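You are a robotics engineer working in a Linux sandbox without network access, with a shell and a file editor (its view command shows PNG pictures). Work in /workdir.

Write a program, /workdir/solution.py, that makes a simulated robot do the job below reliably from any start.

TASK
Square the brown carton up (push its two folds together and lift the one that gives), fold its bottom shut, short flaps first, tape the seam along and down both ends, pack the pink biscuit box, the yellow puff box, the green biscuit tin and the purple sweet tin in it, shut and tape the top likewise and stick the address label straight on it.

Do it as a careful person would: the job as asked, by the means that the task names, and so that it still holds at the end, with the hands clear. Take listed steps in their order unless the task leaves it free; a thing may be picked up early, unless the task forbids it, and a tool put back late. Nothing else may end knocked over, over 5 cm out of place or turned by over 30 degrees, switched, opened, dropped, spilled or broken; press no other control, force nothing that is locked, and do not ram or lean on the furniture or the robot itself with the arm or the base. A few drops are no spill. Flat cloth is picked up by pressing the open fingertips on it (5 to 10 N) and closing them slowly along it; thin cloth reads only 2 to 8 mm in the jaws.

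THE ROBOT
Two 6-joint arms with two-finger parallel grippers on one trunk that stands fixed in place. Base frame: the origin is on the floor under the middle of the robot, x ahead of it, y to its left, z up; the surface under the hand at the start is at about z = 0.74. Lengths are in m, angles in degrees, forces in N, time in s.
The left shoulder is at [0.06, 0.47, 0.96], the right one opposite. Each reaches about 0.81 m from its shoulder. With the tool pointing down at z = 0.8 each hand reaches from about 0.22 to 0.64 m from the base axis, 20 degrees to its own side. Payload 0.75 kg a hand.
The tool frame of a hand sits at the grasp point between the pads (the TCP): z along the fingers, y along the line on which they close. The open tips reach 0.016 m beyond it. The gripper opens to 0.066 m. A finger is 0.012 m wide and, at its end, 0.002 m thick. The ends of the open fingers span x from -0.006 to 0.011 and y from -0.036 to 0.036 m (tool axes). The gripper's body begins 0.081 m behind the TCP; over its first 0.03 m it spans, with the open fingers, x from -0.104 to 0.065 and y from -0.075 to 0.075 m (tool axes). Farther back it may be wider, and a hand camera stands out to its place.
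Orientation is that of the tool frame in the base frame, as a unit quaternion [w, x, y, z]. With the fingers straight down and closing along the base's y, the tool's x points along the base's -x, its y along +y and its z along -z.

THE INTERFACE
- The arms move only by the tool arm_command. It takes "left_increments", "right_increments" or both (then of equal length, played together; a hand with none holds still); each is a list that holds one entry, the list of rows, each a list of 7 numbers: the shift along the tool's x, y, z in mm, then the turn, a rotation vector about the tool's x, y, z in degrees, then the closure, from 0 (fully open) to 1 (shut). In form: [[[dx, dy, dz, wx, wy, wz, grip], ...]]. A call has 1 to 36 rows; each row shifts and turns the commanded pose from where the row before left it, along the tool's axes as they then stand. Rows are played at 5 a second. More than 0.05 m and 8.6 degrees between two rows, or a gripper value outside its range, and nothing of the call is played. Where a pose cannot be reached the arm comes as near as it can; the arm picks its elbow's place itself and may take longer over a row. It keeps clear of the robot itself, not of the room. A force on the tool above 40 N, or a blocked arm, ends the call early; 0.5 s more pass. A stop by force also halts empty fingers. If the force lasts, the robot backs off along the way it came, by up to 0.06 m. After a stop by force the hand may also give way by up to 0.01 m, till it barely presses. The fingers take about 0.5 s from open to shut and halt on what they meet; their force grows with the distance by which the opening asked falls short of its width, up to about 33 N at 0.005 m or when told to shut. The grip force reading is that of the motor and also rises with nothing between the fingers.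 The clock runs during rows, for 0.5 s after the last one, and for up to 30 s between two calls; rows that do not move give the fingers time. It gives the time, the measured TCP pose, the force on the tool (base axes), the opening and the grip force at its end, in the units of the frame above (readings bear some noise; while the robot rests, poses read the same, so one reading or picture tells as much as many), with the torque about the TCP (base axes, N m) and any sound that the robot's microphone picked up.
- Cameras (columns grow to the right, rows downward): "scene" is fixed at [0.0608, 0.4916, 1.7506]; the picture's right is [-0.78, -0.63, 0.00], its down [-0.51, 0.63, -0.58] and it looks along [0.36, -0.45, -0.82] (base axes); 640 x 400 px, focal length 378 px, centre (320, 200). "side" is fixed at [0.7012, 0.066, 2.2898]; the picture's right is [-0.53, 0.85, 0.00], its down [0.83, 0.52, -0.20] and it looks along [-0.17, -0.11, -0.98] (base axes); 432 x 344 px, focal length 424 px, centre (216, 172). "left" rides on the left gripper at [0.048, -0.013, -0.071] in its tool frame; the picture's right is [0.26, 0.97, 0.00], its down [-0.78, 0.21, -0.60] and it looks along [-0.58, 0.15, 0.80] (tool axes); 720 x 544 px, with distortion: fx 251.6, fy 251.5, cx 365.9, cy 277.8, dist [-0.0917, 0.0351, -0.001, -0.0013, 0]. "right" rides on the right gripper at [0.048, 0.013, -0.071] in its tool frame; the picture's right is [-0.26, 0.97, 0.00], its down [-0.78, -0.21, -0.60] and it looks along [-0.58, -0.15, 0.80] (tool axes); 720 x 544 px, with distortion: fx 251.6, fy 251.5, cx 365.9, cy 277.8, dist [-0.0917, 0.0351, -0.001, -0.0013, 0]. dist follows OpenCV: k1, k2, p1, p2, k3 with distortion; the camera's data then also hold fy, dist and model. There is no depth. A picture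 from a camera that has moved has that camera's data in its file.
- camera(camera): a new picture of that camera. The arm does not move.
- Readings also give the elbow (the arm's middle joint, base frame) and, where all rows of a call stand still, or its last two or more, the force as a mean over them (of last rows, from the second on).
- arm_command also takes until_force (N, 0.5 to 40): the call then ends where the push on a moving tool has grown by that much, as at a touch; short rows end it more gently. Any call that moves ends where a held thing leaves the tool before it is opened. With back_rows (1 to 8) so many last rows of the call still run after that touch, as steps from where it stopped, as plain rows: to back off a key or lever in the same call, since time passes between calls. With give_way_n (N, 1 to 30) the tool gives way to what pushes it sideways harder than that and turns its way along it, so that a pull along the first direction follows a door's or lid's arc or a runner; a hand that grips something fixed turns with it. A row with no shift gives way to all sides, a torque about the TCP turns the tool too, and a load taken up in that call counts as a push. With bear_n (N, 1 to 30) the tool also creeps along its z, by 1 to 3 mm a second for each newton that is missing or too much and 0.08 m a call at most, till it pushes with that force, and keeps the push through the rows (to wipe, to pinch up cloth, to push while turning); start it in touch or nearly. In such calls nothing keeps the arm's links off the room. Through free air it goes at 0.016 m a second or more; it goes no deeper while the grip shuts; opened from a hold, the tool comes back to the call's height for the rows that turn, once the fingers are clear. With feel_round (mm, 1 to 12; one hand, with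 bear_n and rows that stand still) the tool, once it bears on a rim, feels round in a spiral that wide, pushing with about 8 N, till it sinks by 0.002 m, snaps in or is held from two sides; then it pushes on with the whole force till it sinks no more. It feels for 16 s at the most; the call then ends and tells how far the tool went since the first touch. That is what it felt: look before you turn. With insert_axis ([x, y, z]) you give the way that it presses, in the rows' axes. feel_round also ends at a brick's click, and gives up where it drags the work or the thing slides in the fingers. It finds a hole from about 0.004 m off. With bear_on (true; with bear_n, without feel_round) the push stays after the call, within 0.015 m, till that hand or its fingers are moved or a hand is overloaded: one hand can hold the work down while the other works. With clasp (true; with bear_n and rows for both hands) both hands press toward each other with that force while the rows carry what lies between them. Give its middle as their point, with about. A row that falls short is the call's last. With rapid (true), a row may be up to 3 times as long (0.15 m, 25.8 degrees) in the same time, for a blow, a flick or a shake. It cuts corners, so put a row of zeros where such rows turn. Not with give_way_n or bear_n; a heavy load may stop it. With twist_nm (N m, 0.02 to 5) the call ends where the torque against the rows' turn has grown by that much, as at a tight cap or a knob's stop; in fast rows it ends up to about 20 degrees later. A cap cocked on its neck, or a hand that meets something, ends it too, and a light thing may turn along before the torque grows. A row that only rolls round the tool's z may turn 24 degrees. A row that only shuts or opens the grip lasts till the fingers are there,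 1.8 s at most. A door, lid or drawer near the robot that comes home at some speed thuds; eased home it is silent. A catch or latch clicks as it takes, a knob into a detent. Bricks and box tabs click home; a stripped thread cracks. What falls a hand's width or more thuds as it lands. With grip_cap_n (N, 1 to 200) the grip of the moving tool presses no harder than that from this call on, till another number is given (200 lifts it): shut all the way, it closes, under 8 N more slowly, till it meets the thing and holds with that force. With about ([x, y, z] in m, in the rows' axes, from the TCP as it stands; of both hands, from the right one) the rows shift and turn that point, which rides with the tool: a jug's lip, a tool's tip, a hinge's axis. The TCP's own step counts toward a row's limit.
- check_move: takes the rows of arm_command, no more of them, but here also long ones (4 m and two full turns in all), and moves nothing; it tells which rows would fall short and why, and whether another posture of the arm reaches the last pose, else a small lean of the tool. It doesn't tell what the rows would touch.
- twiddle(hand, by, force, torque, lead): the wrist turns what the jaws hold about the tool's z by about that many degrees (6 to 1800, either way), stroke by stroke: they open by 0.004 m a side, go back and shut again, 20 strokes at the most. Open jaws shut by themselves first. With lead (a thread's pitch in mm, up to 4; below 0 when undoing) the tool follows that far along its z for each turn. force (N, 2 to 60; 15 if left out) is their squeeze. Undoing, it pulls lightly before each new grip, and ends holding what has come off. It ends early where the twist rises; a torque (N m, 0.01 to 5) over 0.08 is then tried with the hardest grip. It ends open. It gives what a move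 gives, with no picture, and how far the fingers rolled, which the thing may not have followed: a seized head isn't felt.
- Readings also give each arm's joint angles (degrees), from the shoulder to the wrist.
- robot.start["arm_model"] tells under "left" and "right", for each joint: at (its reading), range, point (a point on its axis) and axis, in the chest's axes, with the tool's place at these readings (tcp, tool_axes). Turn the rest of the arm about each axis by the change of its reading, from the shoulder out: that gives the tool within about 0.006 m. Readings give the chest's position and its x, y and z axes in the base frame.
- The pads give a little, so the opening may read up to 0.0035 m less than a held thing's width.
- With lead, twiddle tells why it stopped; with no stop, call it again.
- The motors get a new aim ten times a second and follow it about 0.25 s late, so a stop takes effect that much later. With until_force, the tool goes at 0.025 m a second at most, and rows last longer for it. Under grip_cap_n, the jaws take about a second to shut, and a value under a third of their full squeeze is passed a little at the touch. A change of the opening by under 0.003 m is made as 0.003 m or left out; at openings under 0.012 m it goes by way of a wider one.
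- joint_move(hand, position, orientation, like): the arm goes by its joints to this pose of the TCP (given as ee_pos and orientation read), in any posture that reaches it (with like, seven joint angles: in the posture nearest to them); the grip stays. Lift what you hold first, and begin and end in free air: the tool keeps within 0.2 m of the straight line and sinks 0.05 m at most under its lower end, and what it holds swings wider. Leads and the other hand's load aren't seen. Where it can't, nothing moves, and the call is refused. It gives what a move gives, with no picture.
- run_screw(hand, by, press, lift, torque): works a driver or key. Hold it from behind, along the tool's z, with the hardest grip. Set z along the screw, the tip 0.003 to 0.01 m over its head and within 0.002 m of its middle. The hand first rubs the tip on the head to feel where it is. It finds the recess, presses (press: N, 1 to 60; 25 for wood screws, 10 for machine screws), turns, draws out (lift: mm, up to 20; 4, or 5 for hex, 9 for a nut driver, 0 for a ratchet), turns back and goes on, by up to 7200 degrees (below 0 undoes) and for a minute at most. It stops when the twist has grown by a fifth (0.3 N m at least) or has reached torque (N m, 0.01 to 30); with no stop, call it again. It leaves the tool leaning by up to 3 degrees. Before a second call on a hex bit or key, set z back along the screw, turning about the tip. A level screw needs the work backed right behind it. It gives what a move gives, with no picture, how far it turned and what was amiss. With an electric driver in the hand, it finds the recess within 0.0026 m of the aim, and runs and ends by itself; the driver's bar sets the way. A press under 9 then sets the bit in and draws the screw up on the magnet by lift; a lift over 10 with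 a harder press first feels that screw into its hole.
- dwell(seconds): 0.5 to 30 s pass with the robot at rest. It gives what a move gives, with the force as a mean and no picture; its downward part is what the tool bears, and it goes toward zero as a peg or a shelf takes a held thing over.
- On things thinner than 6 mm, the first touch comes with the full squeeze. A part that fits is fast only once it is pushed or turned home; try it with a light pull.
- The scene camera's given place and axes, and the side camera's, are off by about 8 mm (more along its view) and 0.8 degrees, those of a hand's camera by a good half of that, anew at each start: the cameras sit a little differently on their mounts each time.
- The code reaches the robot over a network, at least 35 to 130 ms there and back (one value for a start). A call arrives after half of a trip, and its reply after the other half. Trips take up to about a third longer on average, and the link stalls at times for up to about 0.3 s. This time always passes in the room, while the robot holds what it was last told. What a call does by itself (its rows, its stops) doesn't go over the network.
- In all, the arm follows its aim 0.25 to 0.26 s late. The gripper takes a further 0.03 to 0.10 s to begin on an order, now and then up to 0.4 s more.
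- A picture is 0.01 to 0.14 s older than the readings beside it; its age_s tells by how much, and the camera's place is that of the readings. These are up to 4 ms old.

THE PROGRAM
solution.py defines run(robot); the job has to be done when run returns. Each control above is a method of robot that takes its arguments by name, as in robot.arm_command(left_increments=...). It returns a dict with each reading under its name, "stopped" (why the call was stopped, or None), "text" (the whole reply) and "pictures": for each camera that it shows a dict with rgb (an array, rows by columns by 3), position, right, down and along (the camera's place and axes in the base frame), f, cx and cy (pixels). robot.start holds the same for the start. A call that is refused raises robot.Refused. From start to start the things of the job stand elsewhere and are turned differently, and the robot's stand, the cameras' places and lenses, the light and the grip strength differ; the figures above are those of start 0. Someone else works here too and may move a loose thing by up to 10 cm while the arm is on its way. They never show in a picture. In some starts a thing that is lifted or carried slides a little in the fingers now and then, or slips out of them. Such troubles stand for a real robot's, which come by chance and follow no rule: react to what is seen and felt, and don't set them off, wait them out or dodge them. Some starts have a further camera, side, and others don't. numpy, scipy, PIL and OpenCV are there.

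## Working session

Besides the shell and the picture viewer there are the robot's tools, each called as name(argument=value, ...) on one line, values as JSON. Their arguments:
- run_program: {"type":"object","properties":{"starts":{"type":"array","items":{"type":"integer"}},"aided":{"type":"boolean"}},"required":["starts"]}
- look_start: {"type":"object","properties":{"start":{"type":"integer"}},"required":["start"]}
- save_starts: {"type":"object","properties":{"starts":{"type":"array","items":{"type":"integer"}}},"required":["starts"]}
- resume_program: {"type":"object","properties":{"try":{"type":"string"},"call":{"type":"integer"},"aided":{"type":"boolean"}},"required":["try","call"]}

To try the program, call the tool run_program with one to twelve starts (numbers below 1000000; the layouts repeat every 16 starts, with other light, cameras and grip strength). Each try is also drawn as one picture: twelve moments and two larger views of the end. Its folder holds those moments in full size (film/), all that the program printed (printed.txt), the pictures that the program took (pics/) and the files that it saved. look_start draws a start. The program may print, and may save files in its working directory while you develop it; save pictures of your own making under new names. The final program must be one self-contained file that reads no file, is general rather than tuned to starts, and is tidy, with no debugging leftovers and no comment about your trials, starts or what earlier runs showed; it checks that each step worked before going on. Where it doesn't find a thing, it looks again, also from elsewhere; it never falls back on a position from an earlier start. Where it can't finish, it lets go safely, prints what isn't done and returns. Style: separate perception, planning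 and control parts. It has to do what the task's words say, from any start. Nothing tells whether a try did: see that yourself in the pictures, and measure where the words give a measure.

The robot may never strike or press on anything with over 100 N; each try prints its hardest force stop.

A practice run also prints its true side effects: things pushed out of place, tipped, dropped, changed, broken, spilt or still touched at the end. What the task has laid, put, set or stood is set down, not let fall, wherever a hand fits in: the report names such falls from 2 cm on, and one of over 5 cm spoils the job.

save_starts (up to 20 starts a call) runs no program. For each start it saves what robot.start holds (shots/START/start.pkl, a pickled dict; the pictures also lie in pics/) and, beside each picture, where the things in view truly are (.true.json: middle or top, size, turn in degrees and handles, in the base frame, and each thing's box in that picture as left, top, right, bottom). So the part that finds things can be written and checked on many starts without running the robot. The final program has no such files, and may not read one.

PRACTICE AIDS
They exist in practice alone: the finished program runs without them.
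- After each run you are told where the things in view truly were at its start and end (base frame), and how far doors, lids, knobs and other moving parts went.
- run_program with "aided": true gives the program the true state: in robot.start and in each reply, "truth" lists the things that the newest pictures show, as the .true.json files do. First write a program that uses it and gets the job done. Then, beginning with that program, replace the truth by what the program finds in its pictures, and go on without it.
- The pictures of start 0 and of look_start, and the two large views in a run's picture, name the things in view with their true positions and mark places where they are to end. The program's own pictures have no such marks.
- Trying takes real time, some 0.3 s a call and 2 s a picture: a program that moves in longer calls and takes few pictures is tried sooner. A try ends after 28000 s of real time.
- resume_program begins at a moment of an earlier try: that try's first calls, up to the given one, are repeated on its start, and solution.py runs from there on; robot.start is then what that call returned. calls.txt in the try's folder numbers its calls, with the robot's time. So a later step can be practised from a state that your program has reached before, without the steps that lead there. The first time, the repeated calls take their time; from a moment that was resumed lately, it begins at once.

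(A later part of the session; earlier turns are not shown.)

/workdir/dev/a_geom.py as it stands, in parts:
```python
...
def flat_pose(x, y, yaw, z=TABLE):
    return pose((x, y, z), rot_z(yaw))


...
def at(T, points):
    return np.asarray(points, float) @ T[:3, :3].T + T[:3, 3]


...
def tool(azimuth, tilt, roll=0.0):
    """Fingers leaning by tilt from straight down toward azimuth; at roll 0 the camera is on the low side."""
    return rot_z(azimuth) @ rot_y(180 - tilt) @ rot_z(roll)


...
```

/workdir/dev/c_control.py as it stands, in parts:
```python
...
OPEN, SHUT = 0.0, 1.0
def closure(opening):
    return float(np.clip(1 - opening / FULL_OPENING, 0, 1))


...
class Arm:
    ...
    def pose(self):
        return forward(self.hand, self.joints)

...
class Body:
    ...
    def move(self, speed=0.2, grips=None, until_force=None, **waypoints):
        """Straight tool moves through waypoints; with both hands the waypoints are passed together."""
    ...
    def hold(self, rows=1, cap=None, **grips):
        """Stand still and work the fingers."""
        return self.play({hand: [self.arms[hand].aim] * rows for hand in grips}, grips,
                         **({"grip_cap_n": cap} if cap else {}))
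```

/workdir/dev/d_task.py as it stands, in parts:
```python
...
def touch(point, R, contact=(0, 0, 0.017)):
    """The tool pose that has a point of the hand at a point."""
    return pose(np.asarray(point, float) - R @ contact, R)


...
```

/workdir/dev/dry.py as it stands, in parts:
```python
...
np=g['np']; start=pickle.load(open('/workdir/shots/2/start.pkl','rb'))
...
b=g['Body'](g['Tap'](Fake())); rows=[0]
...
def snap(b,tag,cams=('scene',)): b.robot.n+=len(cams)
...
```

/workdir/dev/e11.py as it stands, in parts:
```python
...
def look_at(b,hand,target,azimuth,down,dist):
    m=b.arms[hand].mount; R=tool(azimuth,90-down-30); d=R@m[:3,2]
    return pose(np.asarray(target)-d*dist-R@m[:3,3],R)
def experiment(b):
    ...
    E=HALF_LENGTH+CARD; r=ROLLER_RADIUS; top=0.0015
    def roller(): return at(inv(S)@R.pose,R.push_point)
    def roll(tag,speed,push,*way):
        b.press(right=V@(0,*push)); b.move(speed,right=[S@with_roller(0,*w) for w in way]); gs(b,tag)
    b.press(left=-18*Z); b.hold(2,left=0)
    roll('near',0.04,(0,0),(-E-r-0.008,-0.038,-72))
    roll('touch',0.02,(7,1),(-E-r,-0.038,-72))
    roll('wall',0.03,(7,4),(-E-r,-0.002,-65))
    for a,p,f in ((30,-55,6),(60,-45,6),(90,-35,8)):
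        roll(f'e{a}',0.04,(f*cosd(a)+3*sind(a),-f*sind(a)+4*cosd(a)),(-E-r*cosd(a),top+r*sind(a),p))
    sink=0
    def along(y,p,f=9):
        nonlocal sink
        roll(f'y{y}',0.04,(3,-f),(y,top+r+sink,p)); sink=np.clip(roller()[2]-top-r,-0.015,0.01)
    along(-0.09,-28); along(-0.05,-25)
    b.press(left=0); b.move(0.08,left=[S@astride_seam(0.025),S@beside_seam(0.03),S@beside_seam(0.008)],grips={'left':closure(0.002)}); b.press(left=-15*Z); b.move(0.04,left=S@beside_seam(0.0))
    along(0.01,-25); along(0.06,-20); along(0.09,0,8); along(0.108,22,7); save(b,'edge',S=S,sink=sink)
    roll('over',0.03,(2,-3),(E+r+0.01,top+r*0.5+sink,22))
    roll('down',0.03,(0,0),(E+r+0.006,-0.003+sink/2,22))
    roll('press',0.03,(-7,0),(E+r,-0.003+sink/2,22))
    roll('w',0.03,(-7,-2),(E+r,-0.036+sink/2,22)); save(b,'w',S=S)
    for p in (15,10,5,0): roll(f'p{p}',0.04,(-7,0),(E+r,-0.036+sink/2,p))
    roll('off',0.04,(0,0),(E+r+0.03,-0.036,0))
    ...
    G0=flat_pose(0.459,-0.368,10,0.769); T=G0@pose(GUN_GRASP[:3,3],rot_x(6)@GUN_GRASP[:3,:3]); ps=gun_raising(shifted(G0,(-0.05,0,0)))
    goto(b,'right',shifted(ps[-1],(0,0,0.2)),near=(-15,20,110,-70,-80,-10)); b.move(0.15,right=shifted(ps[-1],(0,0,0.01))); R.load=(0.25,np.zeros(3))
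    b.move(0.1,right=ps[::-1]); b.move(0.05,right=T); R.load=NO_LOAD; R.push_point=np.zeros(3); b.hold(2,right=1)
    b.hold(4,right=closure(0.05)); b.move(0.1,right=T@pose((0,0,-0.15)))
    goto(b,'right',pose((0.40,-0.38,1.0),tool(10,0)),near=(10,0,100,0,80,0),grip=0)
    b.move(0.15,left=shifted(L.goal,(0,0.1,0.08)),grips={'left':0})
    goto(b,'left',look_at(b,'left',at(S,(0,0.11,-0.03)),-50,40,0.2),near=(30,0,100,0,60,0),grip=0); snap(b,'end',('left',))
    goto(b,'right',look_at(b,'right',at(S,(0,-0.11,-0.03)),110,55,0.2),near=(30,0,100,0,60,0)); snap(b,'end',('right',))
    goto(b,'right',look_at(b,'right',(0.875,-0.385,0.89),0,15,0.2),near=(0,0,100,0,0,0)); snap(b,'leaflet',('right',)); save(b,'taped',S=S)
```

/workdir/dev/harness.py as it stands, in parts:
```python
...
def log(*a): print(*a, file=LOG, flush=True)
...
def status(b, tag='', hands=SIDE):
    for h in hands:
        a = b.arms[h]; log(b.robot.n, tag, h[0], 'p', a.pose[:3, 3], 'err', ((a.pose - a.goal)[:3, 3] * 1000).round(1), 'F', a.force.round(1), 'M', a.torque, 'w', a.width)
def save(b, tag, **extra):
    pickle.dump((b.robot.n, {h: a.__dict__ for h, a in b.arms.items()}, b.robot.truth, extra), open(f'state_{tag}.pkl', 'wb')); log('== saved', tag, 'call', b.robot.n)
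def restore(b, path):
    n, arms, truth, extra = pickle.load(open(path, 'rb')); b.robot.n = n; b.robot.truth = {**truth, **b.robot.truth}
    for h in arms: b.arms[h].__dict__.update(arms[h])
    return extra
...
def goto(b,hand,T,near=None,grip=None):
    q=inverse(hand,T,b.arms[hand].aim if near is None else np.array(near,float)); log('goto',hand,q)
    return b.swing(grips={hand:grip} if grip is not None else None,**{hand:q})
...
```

View /workdir/v/a.png

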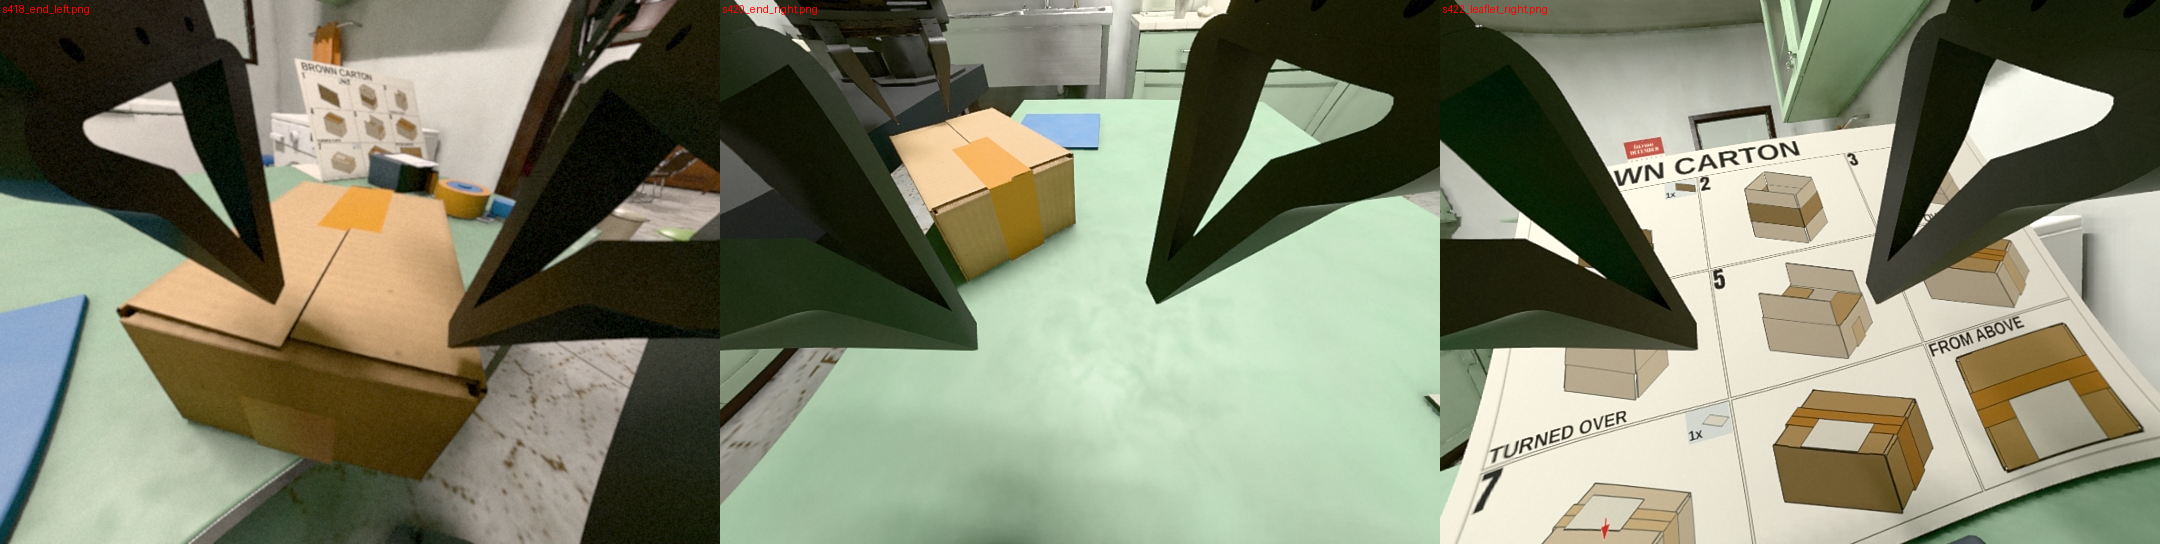

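```bash
cd /workdir/dev; python3 - <<'E'
s=open('e11.py').read()
a=s.index("    for a,p,f in ((30"); b=s.index("    sink=0")
s=s[:a]+'''    roll('climb',0.03,(4.5,4),(-E-r+0.003,0.010,-55),(-E-0.002,top+r+0.004,-45))
    roll('land',0.03,(3,-3),(-E+0.008,top+r,-35))
'''+s[b:]
s=s.replace("-0.015,0.01)","-0.012,0.01)").replace("along(-0.09,-28)","along(-0.095,-30)")
s=s.replace("""    goto(b,'right',look_at(b,'right',(0.875,-0.385,0.89),0,15,0.2),near=(0,0,100,0,0,0)); snap(b,'leaflet',('right',)); save""","    save")
open('e11.py','w').write(s)
E
./mk e11.py; python3 dry.py
```

```text
call 392 right jump 3.0 room 1.6 [   9.   26.  116. -170.  -39.   -9.] [   6.    8.  108. -173.  -65.   -6.]
call 393 right jump 5.0 room 1.6 [   6.    8.  108. -173.  -65.   -6.] [ 15.  -0. 102.   0.  78.   5.]
dry ok, calls 398 seconds 77.4
```

resume_program(try="068_start2", call=360, aided=true)

```text
start 2: the program ran to its end; ended at 577 s after 58 calls; force stops 0; side effects: none; picture: runs/072_start2/film.png
truly, at the start (base frame, m): brown carton middle [0.45, 0.045, 0.742], turned -90.0 degrees; pink biscuit box middle [0.372, 0.39, 0.766], turned -90.0 degrees; brown carton inside top [0.407, 0.045, 0.818], turned -90.0 degrees; yellow puff box middle [0.468, 0.39, 0.766], turned -90.0 degrees; green biscuit tin middle [0.372, 0.282, 0.766], turned -90.0 degrees; purple sweet tin middle [0.468, 0.282, 0.766], turned -90.0 degrees; address label middle [0.654, -0.345, 0.815], turned -90.0 degrees; order board middle [0.42, 0.345, 0.744], turned -90.0 degrees; brown carton back bottom flap middle [0.363, -0.105, 0.751], turned to 0.0 degrees (shut 90.0, open 0.0); brown carton front bottom flap middle [0.363, 0.045, 0.742], turned to 0.0 degrees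 (shut 90.0, open 0.0); brown carton left bottom flap middle [0.367, 0.08, 0.748], turned to 0.0 degrees (shut 90.0, open 0.0); brown carton right bottom flap middle [0.367, -0.14, 0.744], turned to -0.0 degrees (shut 90.0, open 0.0); brown carton back wall middle [0.45, -0.105, 0.751], turned to 178.0 degrees (shut 90.0, open 0.0); brown carton left wall middle [0.45, 0.08, 0.748], turned to 2.0 degrees (shut 90.0, open 0.0); brown carton right wall middle [0.45, -0.14, 0.744], turned to 2.0 degrees (shut 90.0, open 0.0); brown carton back top flap middle [0.536, -0.105, 0.751], turned to 0.0 degrees (shut 90.0, open 0.0)
truly, at the end (base frame, m): brown carton middle [0.486, 0.016, 0.79], turned -49.0 degrees; address label middle [0.654, -0.345, 0.815], turned -90.0 degrees; brown carton left wall middle [0.357, 0.048, 0.79], turned to 87.7 degrees (shut 90.0, open 0.0); brown carton right top flap middle [0.478, -0.093, 0.829], turned to 97.4 degrees (shut 90.0, open 0.0); brown carton right wall middle [0.503, -0.121, 0.79], turned to 87.7 degrees (shut 90.0, open 0.0); brown carton left top flap middle [0.383, 0.021, 0.829], turned to 98.1 degrees (shut 90.0, open 0.0); brown carton back top flap middle [0.403, -0.064, 0.838], turned to 90.5 degrees (shut 90.0, open 0.0); brown carton back wall middle [0.374, -0.089, 0.79], turned to 92.3 degrees (shut 90.0, open 0.0); blue tape gun middle [0.459, -0.367, 0.769], turned 9.0 degrees; brown carton front top flap middle [0.457, -0.009, 0.838], turned to 90.5 degrees (shut 90.0, open 0.0); label feeder middle [0.68, -0.345, 0.777], turned -90.0 degrees; order board middle [0.42, 0.345, 0.744], turned -90.0 degrees; carton leaflet middle [0.875, -0.385, 0.873], turned -90.0 degrees
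truly, parts that move: brown carton back bottom flap turns from 90 (shut) to 0 (open) degrees: 0 at the start, 0 to 0 on the way, 0 at the end; brown carton front bottom flap turns from 90 (shut) to 0 (open) degrees: 0 at the start, 0 to 0 on the way, 0 at the end; brown carton left bottom flap turns from 90 (shut) to 0 (open) degrees: 0 at the start, 0 to 0 on the way, 0 at the end; brown carton right bottom flap turns from 90 (shut) to 0 (open) degrees: -0 at the start, -0 to -0 on the way, -0 at the end; brown carton back wall turns from 90 (shut) to 0 (open) degrees: 178 at the start, 92.3 to 178 on the way, 92.3 at the end; brown carton left wall turns from 90 (shut) to 0 (open) degrees: 2 at the start, 2 to 87.7 on the way, 87.7 at the end; brown carton right wall turns from 90 (shut) to 0 (open) degrees: 2 at the start, 2 to 87.7 on the way, 87.7 at the end; brown carton back top flap turns from 90 (shut) to 0 (open) degrees: 0 at the start, 0 to 90.5 on the way, 90.5 at the end
```

```bash
cd /workdir; dev/last "s*left.png s*right.png" -c 3 -s 1 | grep -v "carton \[" | cut -c1-200
```

```text
072_start2/
    near roller [-0.002 -0.134 -0.042] pitch -71.6 side 0.3 yaw 0.2 F [ 5.2 -2.4 -9.4] M [-0.13 -0.06  0.07] gm [4.7 1.6 3. ] hd [2.7 1.8 2.9] 91 0.0218
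   ! 364 496.9 heard: rip
    touch roller [-0.    -0.126 -0.045] pitch -69.3 side -0.0 yaw 0.6 F [ 4.7 -8.7 -7.3] M [-0.78  0.14  0.05] gm [4.1 0.9 2.7] hd [2.2 1.9 4. ] 92 0.0218
   ! 366 499.4 heard: rip
    wall roller [ 0.003 -0.12  -0.005] pitch -62.8 side -0.6 yaw 1.2 F [ 5.5 -7.4 -8.1] M [-0.68 -0.16  0.04] gm [ 3.9 -0.   2.7] hd [1.3 4.2 3.2] 92 0.0221
   ! 368 503.1 heard: rip
    climb roller [ 0.004 -0.09   0.021] pitch -46.3 side -0.9 yaw 2.3 F [ 5.6 -2.8 -7.4] M [ 0.02 -0.06  0.04] gm [3.2 2.1 1.3] hd [1.1 2.9 2.4] 92 0.0218
    land roller [ 0.001 -0.089  0.013] pitch -36.4 side 0.1 yaw 1.6 F [ 4.6 -0.5 -4.1] M [ 0.13 -0.11  0.04] gm [2.7 2.1 1.7] hd [0.8 2.9 1.9] 91 0.0218
   ! 372 506.6 heard: rip
    y-0.095 roller [-0.001 -0.081  0.013] pitch -31.1 side 0.4 yaw 1.1 F [ 4.7 -1.2  0.4] M [ 0.07 -0.06  0.04] gm [2.3 1.5 1.3] hd [0.1 2.8 1.3] 91 0.0218
   ! 374 508.8 heard: rip
    y-0.05 roller [-0.004 -0.035  0.013] pitch -25.8 side 0.5 yaw 1.5 F [-0.3 -0.1  0.5] M [0.   0.13 0.04] gm [2.1 2.  1.3] hd [-0.9  2.7  1.8] 91 0.0218
   ! 378 517.2 heard: rip, rip
    y0.01 roller [-0.002  0.019  0.013] pitch -24.9 side 0.1 yaw 1.1 F [-3.2 -1.5  6.2] M [-0.08  0.22  0.08] gm [1.2 2.2 1.9] hd [-0.7  2.2  2. ] 91 0.0218
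   ! 380 519.7 heard: rip, rip
    y0.06 roller [-0.003  0.068  0.013] pitch -19.4 side -0.0 yaw 1.1 F [-3.8 -1.5  5.4] M [-0.21  0.31  0.06] gm [1.4 1.4 1.4] hd [-1.4  2.3  1. ] 91 0.0218
   ! 382 522.8 heard: rip, rip
    y0.09 roller [-0.007  0.096  0.012] pitch 1.6 side 0.5 yaw 1.2 F [-2.9 -2.5  3.6] M [-0.45  0.05  0.11] gm [-0.1  2.   0.9] hd [-2.2  2.6  1.1] 90 0.0218
    y0.108 roller [-0.011  0.127 -0.007] pitch 19.4 side 1.9 yaw 1.5 F [-4.8 -4.9 -2.1] M [0.25 0.03 0.06] gm [0.5 2.3 1.7] hd [-3.1  2.6  0.1] 88 0.0218
== saved edge call 385
    over roller [-0.008  0.146 -0.016] pitch 20.0 side 1.1 yaw 0.9 F [-5.1 -3.9 -1.6] M [0.24 0.06 0.1 ] gm [0.2 1.8 0.9] hd [-3.   2.4  0.3] 89 0.0218
    down roller [-0.002  0.13  -0.013] pitch 20.9 side 0.3 yaw -0.4 F [ 1.5  0.4 -1.2] M [0.26 0.14 0.06] gm [0.6 1.8 0.9] hd [-2.5  1.9  0.5] 90 0.0218
   ! 390 529.4 heard: rip
    press roller [ 0.001  0.118 -0.018] pitch 18.8 side -0.1 yaw -1.6 F [ 5.8  9.9 -7. ] M [0.87 0.16 0.13] gm [ 0.1  2.1 -1.4] hd [-1.6 -0.4  3.1] 91 0.0224
   ! 392 531.3 heard: rip, snap, rip
    w roller [-0.001  0.116 -0.054] pitch 18.9 side 0.6 yaw -1.8 F [-3.4  0.4 -0.6] M [0.78 0.17 0.05] gm [ 0.6  2.4 -2.7] hd [-2.6 -0.9  4. ] 90 0.0224
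== saved w call 393
    p15 roller [ 0.002  0.114 -0.052] pitch 12.3 side 0.5 yaw -2.1 F [ 4.6  8.9 -8.3] M [ 0.81  0.01 -0.08] gm [-0.2  2.8 -2.4] hd [-1.9 -0.7  3.7] 90 0.0224
   ! 396 533.7 heard: snap
    p10 roller [ 0.002  0.115 -0.051] pitch 7.6 side 0.4 yaw -1.8 F [ 4.6  9.  -8.5] M [ 0.8   0.08 -0.05] gm [-0.2  3.4 -2.7] hd [-2.5 -1.4  3.1] 90 0.0224
    p5 roller [ 0.003  0.117 -0.049] pitch 2.7 side -0.1 yaw -1.7 F [ 5.8  9.3 -7.6] M [ 0.76 -0.09  0.08] gm [ 0.4  3.  -2.5] hd [-1.4 -1.7  3.1] 91 0.0224
    p0 roller [ 0.003  0.118 -0.045] pitch -1.7 side -0.1 yaw -1.5 F [ 4.6  8.5 -5.6] M [ 0.74  0.12 -0.01] gm [ 0.7  3.8 -2.1] hd [-2.5 -2.2  3.1] 91 0.0224
    off roller [-0.003  0.155 -0.041] pitch -0.9 side 0.4 yaw -0.3 F [-4.  -4.6 -2.2] M [ 0.21 -0.08 -0.04] gm [-0.2  3.  -2. ] hd [-2.2 -1.9  3.2] 90 0.0224
goto right [-15.113   0.173 117.74  -82.906 -76.878  26.269]
goto right [ 14.826  -0.409 102.028  -0.     78.381   4.826]
goto left [ 61.325  11.824 116.083  -7.15   32.655  16.687]
goto right [ 28.886  36.791  66.438   5.09   76.05  -82.311]
== saved taped call 418
```

View /workdir/v/a.png

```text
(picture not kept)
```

```bash
cd /workdir/dev; cat > e12.py <<'E'
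def look_at(b,hand,target,azimuth,down,dist):
    m=b.arms[hand].mount; R=tool(azimuth,90-down-30); d=R@m[:3,2]
    return pose(np.asarray(target)-d*dist-R@m[:3,3],R)
def lab(b,tag,cams=('scene','right')):
    snap(b,tag,cams); status(b,tag,['right']); t=b.robot.truth['address label']; log('   ',{k:v for k,v in t.items() if k not in('name','box')})
def pinch(along,up,p,across=0): return touch((along,across,up),tool(0,90-p,90),(0.0025,0,0.017))
def experiment(b):
    S=restore(b,'../072_start2/state_taped.pkl')['S']; L,R=b.arms['left'],b.arms['right']; b.S=S
    t=b.robot.truth['address label']; A=flat_pose(t['centre'][0],t['centre'][1],t['yaw']+90,0.815)
    goto(b,'left',pose((0.33,0.3,1.0),tool(0,0)),near=(30,0,100,0,60,0))
    goto(b,'right',look_at(b,'right',at(A,(-0.02,0,0)),0,65,0.18),near=(0,0,100,0,60,0)); lab(b,'look')
    goto(b,'right',A@pinch(-0.09,0.06,35),grip=closure(0.026)); b.move(0.08,right=[A@pinch(-0.075,0,35)]); b.move(0.04,right=A@pinch(-0.042,0,35)); lab(b,'at'); save(b,'at',S=S,A=A)
    b.hold(4,right=SHUT); lab(b,'shut')
    b.move(0.03,right=A@pinch(-0.04,0.02,35)); lab(b,'up2')
    b.move(0.03,right=A@pinch(-0.035,0.05,35)); lab(b,'up5')
    b.move(0.05,right=A@pinch(-0.035,0.10,25)); lab(b,'up10')
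    b.move(0.05,right=A@pinch(-0.035,0.15,10)); lab(b,'up15'); save(b,'label',S=S,A=A)
E
./mk e12.py; python3 dry.py; grep goto ../runs/dry/log.txt
```

```text
dry ok, calls 442 seconds 19.8
goto left [ 32.196  -6.407 108.885  -0.     77.522  32.196]
goto right [14.896 46.125 49.056  1.284 89.652 14.834]
goto right [ 20.58   18.382 120.587  54.956 -20.592  48.996]
```

resume_program(try="072_start2", call=418, aided=true)

```text
start 2: the program ran to its end; ended at 599 s after 24 calls; force stops 0; side effects: post label is still touched; picture: runs/073_start2/film.png
truly, at the start (base frame, m): brown carton middle [0.45, 0.045, 0.742], turned -90.0 degrees; pink biscuit box middle [0.372, 0.39, 0.766], turned -90.0 degrees; brown carton inside top [0.407, 0.045, 0.818], turned -90.0 degrees; yellow puff box middle [0.468, 0.39, 0.766], turned -90.0 degrees; green biscuit tin middle [0.372, 0.282, 0.766], turned -90.0 degrees; purple sweet tin middle [0.468, 0.282, 0.766], turned -90.0 degrees; address label middle [0.654, -0.345, 0.815], turned -90.0 degrees; order board middle [0.42, 0.345, 0.744], turned -90.0 degrees; brown carton back bottom flap middle [0.363, -0.105, 0.751], turned to 0.0 degrees (shut 90.0, open 0.0); brown carton front bottom flap middle [0.363, 0.045, 0.742], turned to 0.0 degrees (shut 90.0, open 0.0); brown carton left bottom flap middle [0.367, 0.08, 0.748], turned to 0.0 degrees (shut 90.0, open 0.0); brown carton right bottom flap middle [0.367, -0.14, 0.744], turned to -0.0 degrees (shut 90.0, open 0.0); brown carton back wall middle [0.45, -0.105, 0.751], turned to 178.0 degrees (shut 90.0, open 0.0); brown carton left wall middle [0.45, 0.08, 0.748], turned to 2.0 degrees (shut 90.0, open 0.0); brown carton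 right wall middle [0.45, -0.14, 0.744], turned to 2.0 degrees (shut 90.0, open 0.0); brown carton back top flap middle [0.536, -0.105, 0.751], turned to 0.0 degrees (shut 90.0, open 0.0)
truly, at the end (base frame, m): brown carton middle [0.486, 0.016, 0.79], turned -49.0 degrees; green biscuit tin middle [0.457, -0.019, 0.802], turned -49.0 degrees; address label middle [0.657, -0.347, 0.947], turned -90.0 degrees; label feeder middle [0.68, -0.345, 0.777], turned -90.0 degrees; blue tape gun middle [0.459, -0.367, 0.769], turned 9.0 degrees; order board middle [0.42, 0.345, 0.744], turned -90.0 degrees; carton leaflet middle [0.875, -0.385, 0.873], turned -90.0 degrees; brown carton right wall middle [0.503, -0.121, 0.79], turned to 87.7 degrees (shut 90.0, open 0.0); brown carton right top flap middle [0.478, -0.093, 0.829], turned to 97.4 degrees (shut 90.0, open 0.0); brown carton left wall middle [0.357, 0.048, 0.79], turned to 87.7 degrees (shut 90.0, open 0.0); brown carton left top flap middle [0.383, 0.021, 0.829], turned to 98.1 degrees (shut 90.0, open 0.0); brown carton front top flap middle [0.457, -0.009, 0.838], turned to 90.5 degrees (shut 90.0, open 0.0); brown carton back top flap middle [0.403, -0.064, 0.838], turned to 90.5 degrees (shut 90.0, open 0.0); brown carton back wall middle [0.374, -0.089, 0.79], turned to 92.3 degrees (shut 90.0, open 0.0)
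truly, parts that move: brown carton back bottom flap turns from 90 (shut) to 0 (open) degrees: 0 at the start, 0 to 0 on the way, 0 at the end; brown carton front bottom flap turns from 90 (shut) to 0 (open) degrees: 0 at the start, 0 to 0 on the way, 0 at the end; brown carton left bottom flap turns from 90 (shut) to 0 (open) degrees: 0 at the start, 0 to 0 on the way, 0 at the end; brown carton right bottom flap turns from 90 (shut) to 0 (open) degrees: -0 at the start, -0 to 89.7 on the way, 89.7 at the end; brown carton back wall turns from 90 (shut) to 0 (open) degrees: 178 at the start, 92.3 to 178 on the way, 92.3 at the end; brown carton left wall turns from 90 (shut) to 0 (open) degrees: 2 at the start, 2 to 87.7 on the way, 87.7 at the end; brown carton right wall turns from 90 (shut) to 0 (open) degrees: 2 at the start, 2 to 87.7 on the way, 87.7 at the end; brown carton back top flap turns from 90 (shut) to 0 (open) degrees: 0 at the start, 0 to 90.5 on the way, 90.5 at the end
```

```bash
cd /workdir; dev/last "s*right.png" -c 4 -s 0.65 | grep -v "carton \[" | cut -c1-200; cp v/a.png v/b.png; cd runs/073_start2;  python3 /workdir/dev/mont.py s*scene.png -g 0.75 -c 7 -s 1.6 --crop 310,210,490,370 -r
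```

```text
073_start2/
goto left [ 32.196  -6.407 108.885  -0.     77.522  32.196]
goto right [14.896 46.125 49.056  1.284 89.652 14.834]
422 look r p [ 0.579 -0.329  0.897] err [-1.4 -1.9 -1. ] F [-6.7 -2.4 -0.9] M [ 0.05 -0.04 -0.05] w 0.0657
    {'centre': [0.654, -0.345, 0.815], 'size': [0.076, 0.114, 0.0], 'yaw': -90.0, 'tilt': 0, 'foot_top_z': [0.814, 0.816], 'at': 582.9}
goto right [ 20.58   18.382 120.587  54.956 -20.592  48.996]
427 at r p [ 0.596 -0.349  0.824] err [-1.8 -1.5 -0.9] F [-3.2 -1.4  0.9] M [-0.01 -0.11  0.  ] w 0.0257
    {'centre': [0.654, -0.345, 0.815], 'size': [0.076, 0.114, 0.0], 'yaw': -90.0, 'tilt': 0, 'foot_top_z': [0.814, 0.816], 'at': 590.0}
== saved at call 427
430 shut r p [ 0.601 -0.349  0.835] err [ 2.8 -1.3 10.2] F [-10.1  -2.6  11. ] M [-0.04 -0.27 -0.07] w 0.0
    {'centre': [0.657, -0.345, 0.825], 'size': [0.076, 0.114, 0.0], 'yaw': -90.0, 'tilt': 0, 'foot_top_z': [0.815, 0.836], 'at': 591.8}
433 up2 r p [ 0.6   -0.348  0.845] err [-0.5 -1.  -0.1] F [ 0.9  0.5 -3.5] M [-0.03 -0.09 -0.01] w 0.0
    {'centre': [0.655, -0.345, 0.83], 'size': [0.076, 0.114, 0.0], 'yaw': -90.0, 'tilt': 12, 'foot_top_z': [0.815, 0.845], 'at': 593.4}
436 up5 r p [ 0.604 -0.348  0.871] err [-1.5 -0.8 -3.9] F [ 1.  -0.2 -3.4] M [-0.04 -0.07 -0.01] w 0.0
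    {'centre': [0.655, -0.345, 0.844], 'size': [0.076, 0.114, 0.0], 'yaw': -90.0, 'tilt': 30, 'foot_top_z': [0.815, 0.872], 'at': 595.3}
439 up10 r p [ 0.604 -0.349  0.922] err [ 0.9 -1.4  0.2] F [ 3.3  1.9 -3.4] M [0.03 0.1  0.05] w 0.0
    {'centre': [0.653, -0.346, 0.89], 'size': [0.076, 0.114, 0.0], 'yaw': -90.0, 'tilt': 39, 'foot_top_z': [0.857, 0.923], 'at': 597.3}
442 up15 r p [ 0.603 -0.35   0.968] err [ 0.5 -2.7 -0.4] F [ 5.2  1.5 -2.6] M [ 0.01  0.09 -0.02] w 0.0
    {'centre': [0.658, -0.347, 0.947], 'size': [0.076, 0.114, 0.0], 'yaw': -90.0, 'tilt': 26, 'foot_top_z': [0.926, 0.968], 'at': 599.0}
== saved label call 442
```

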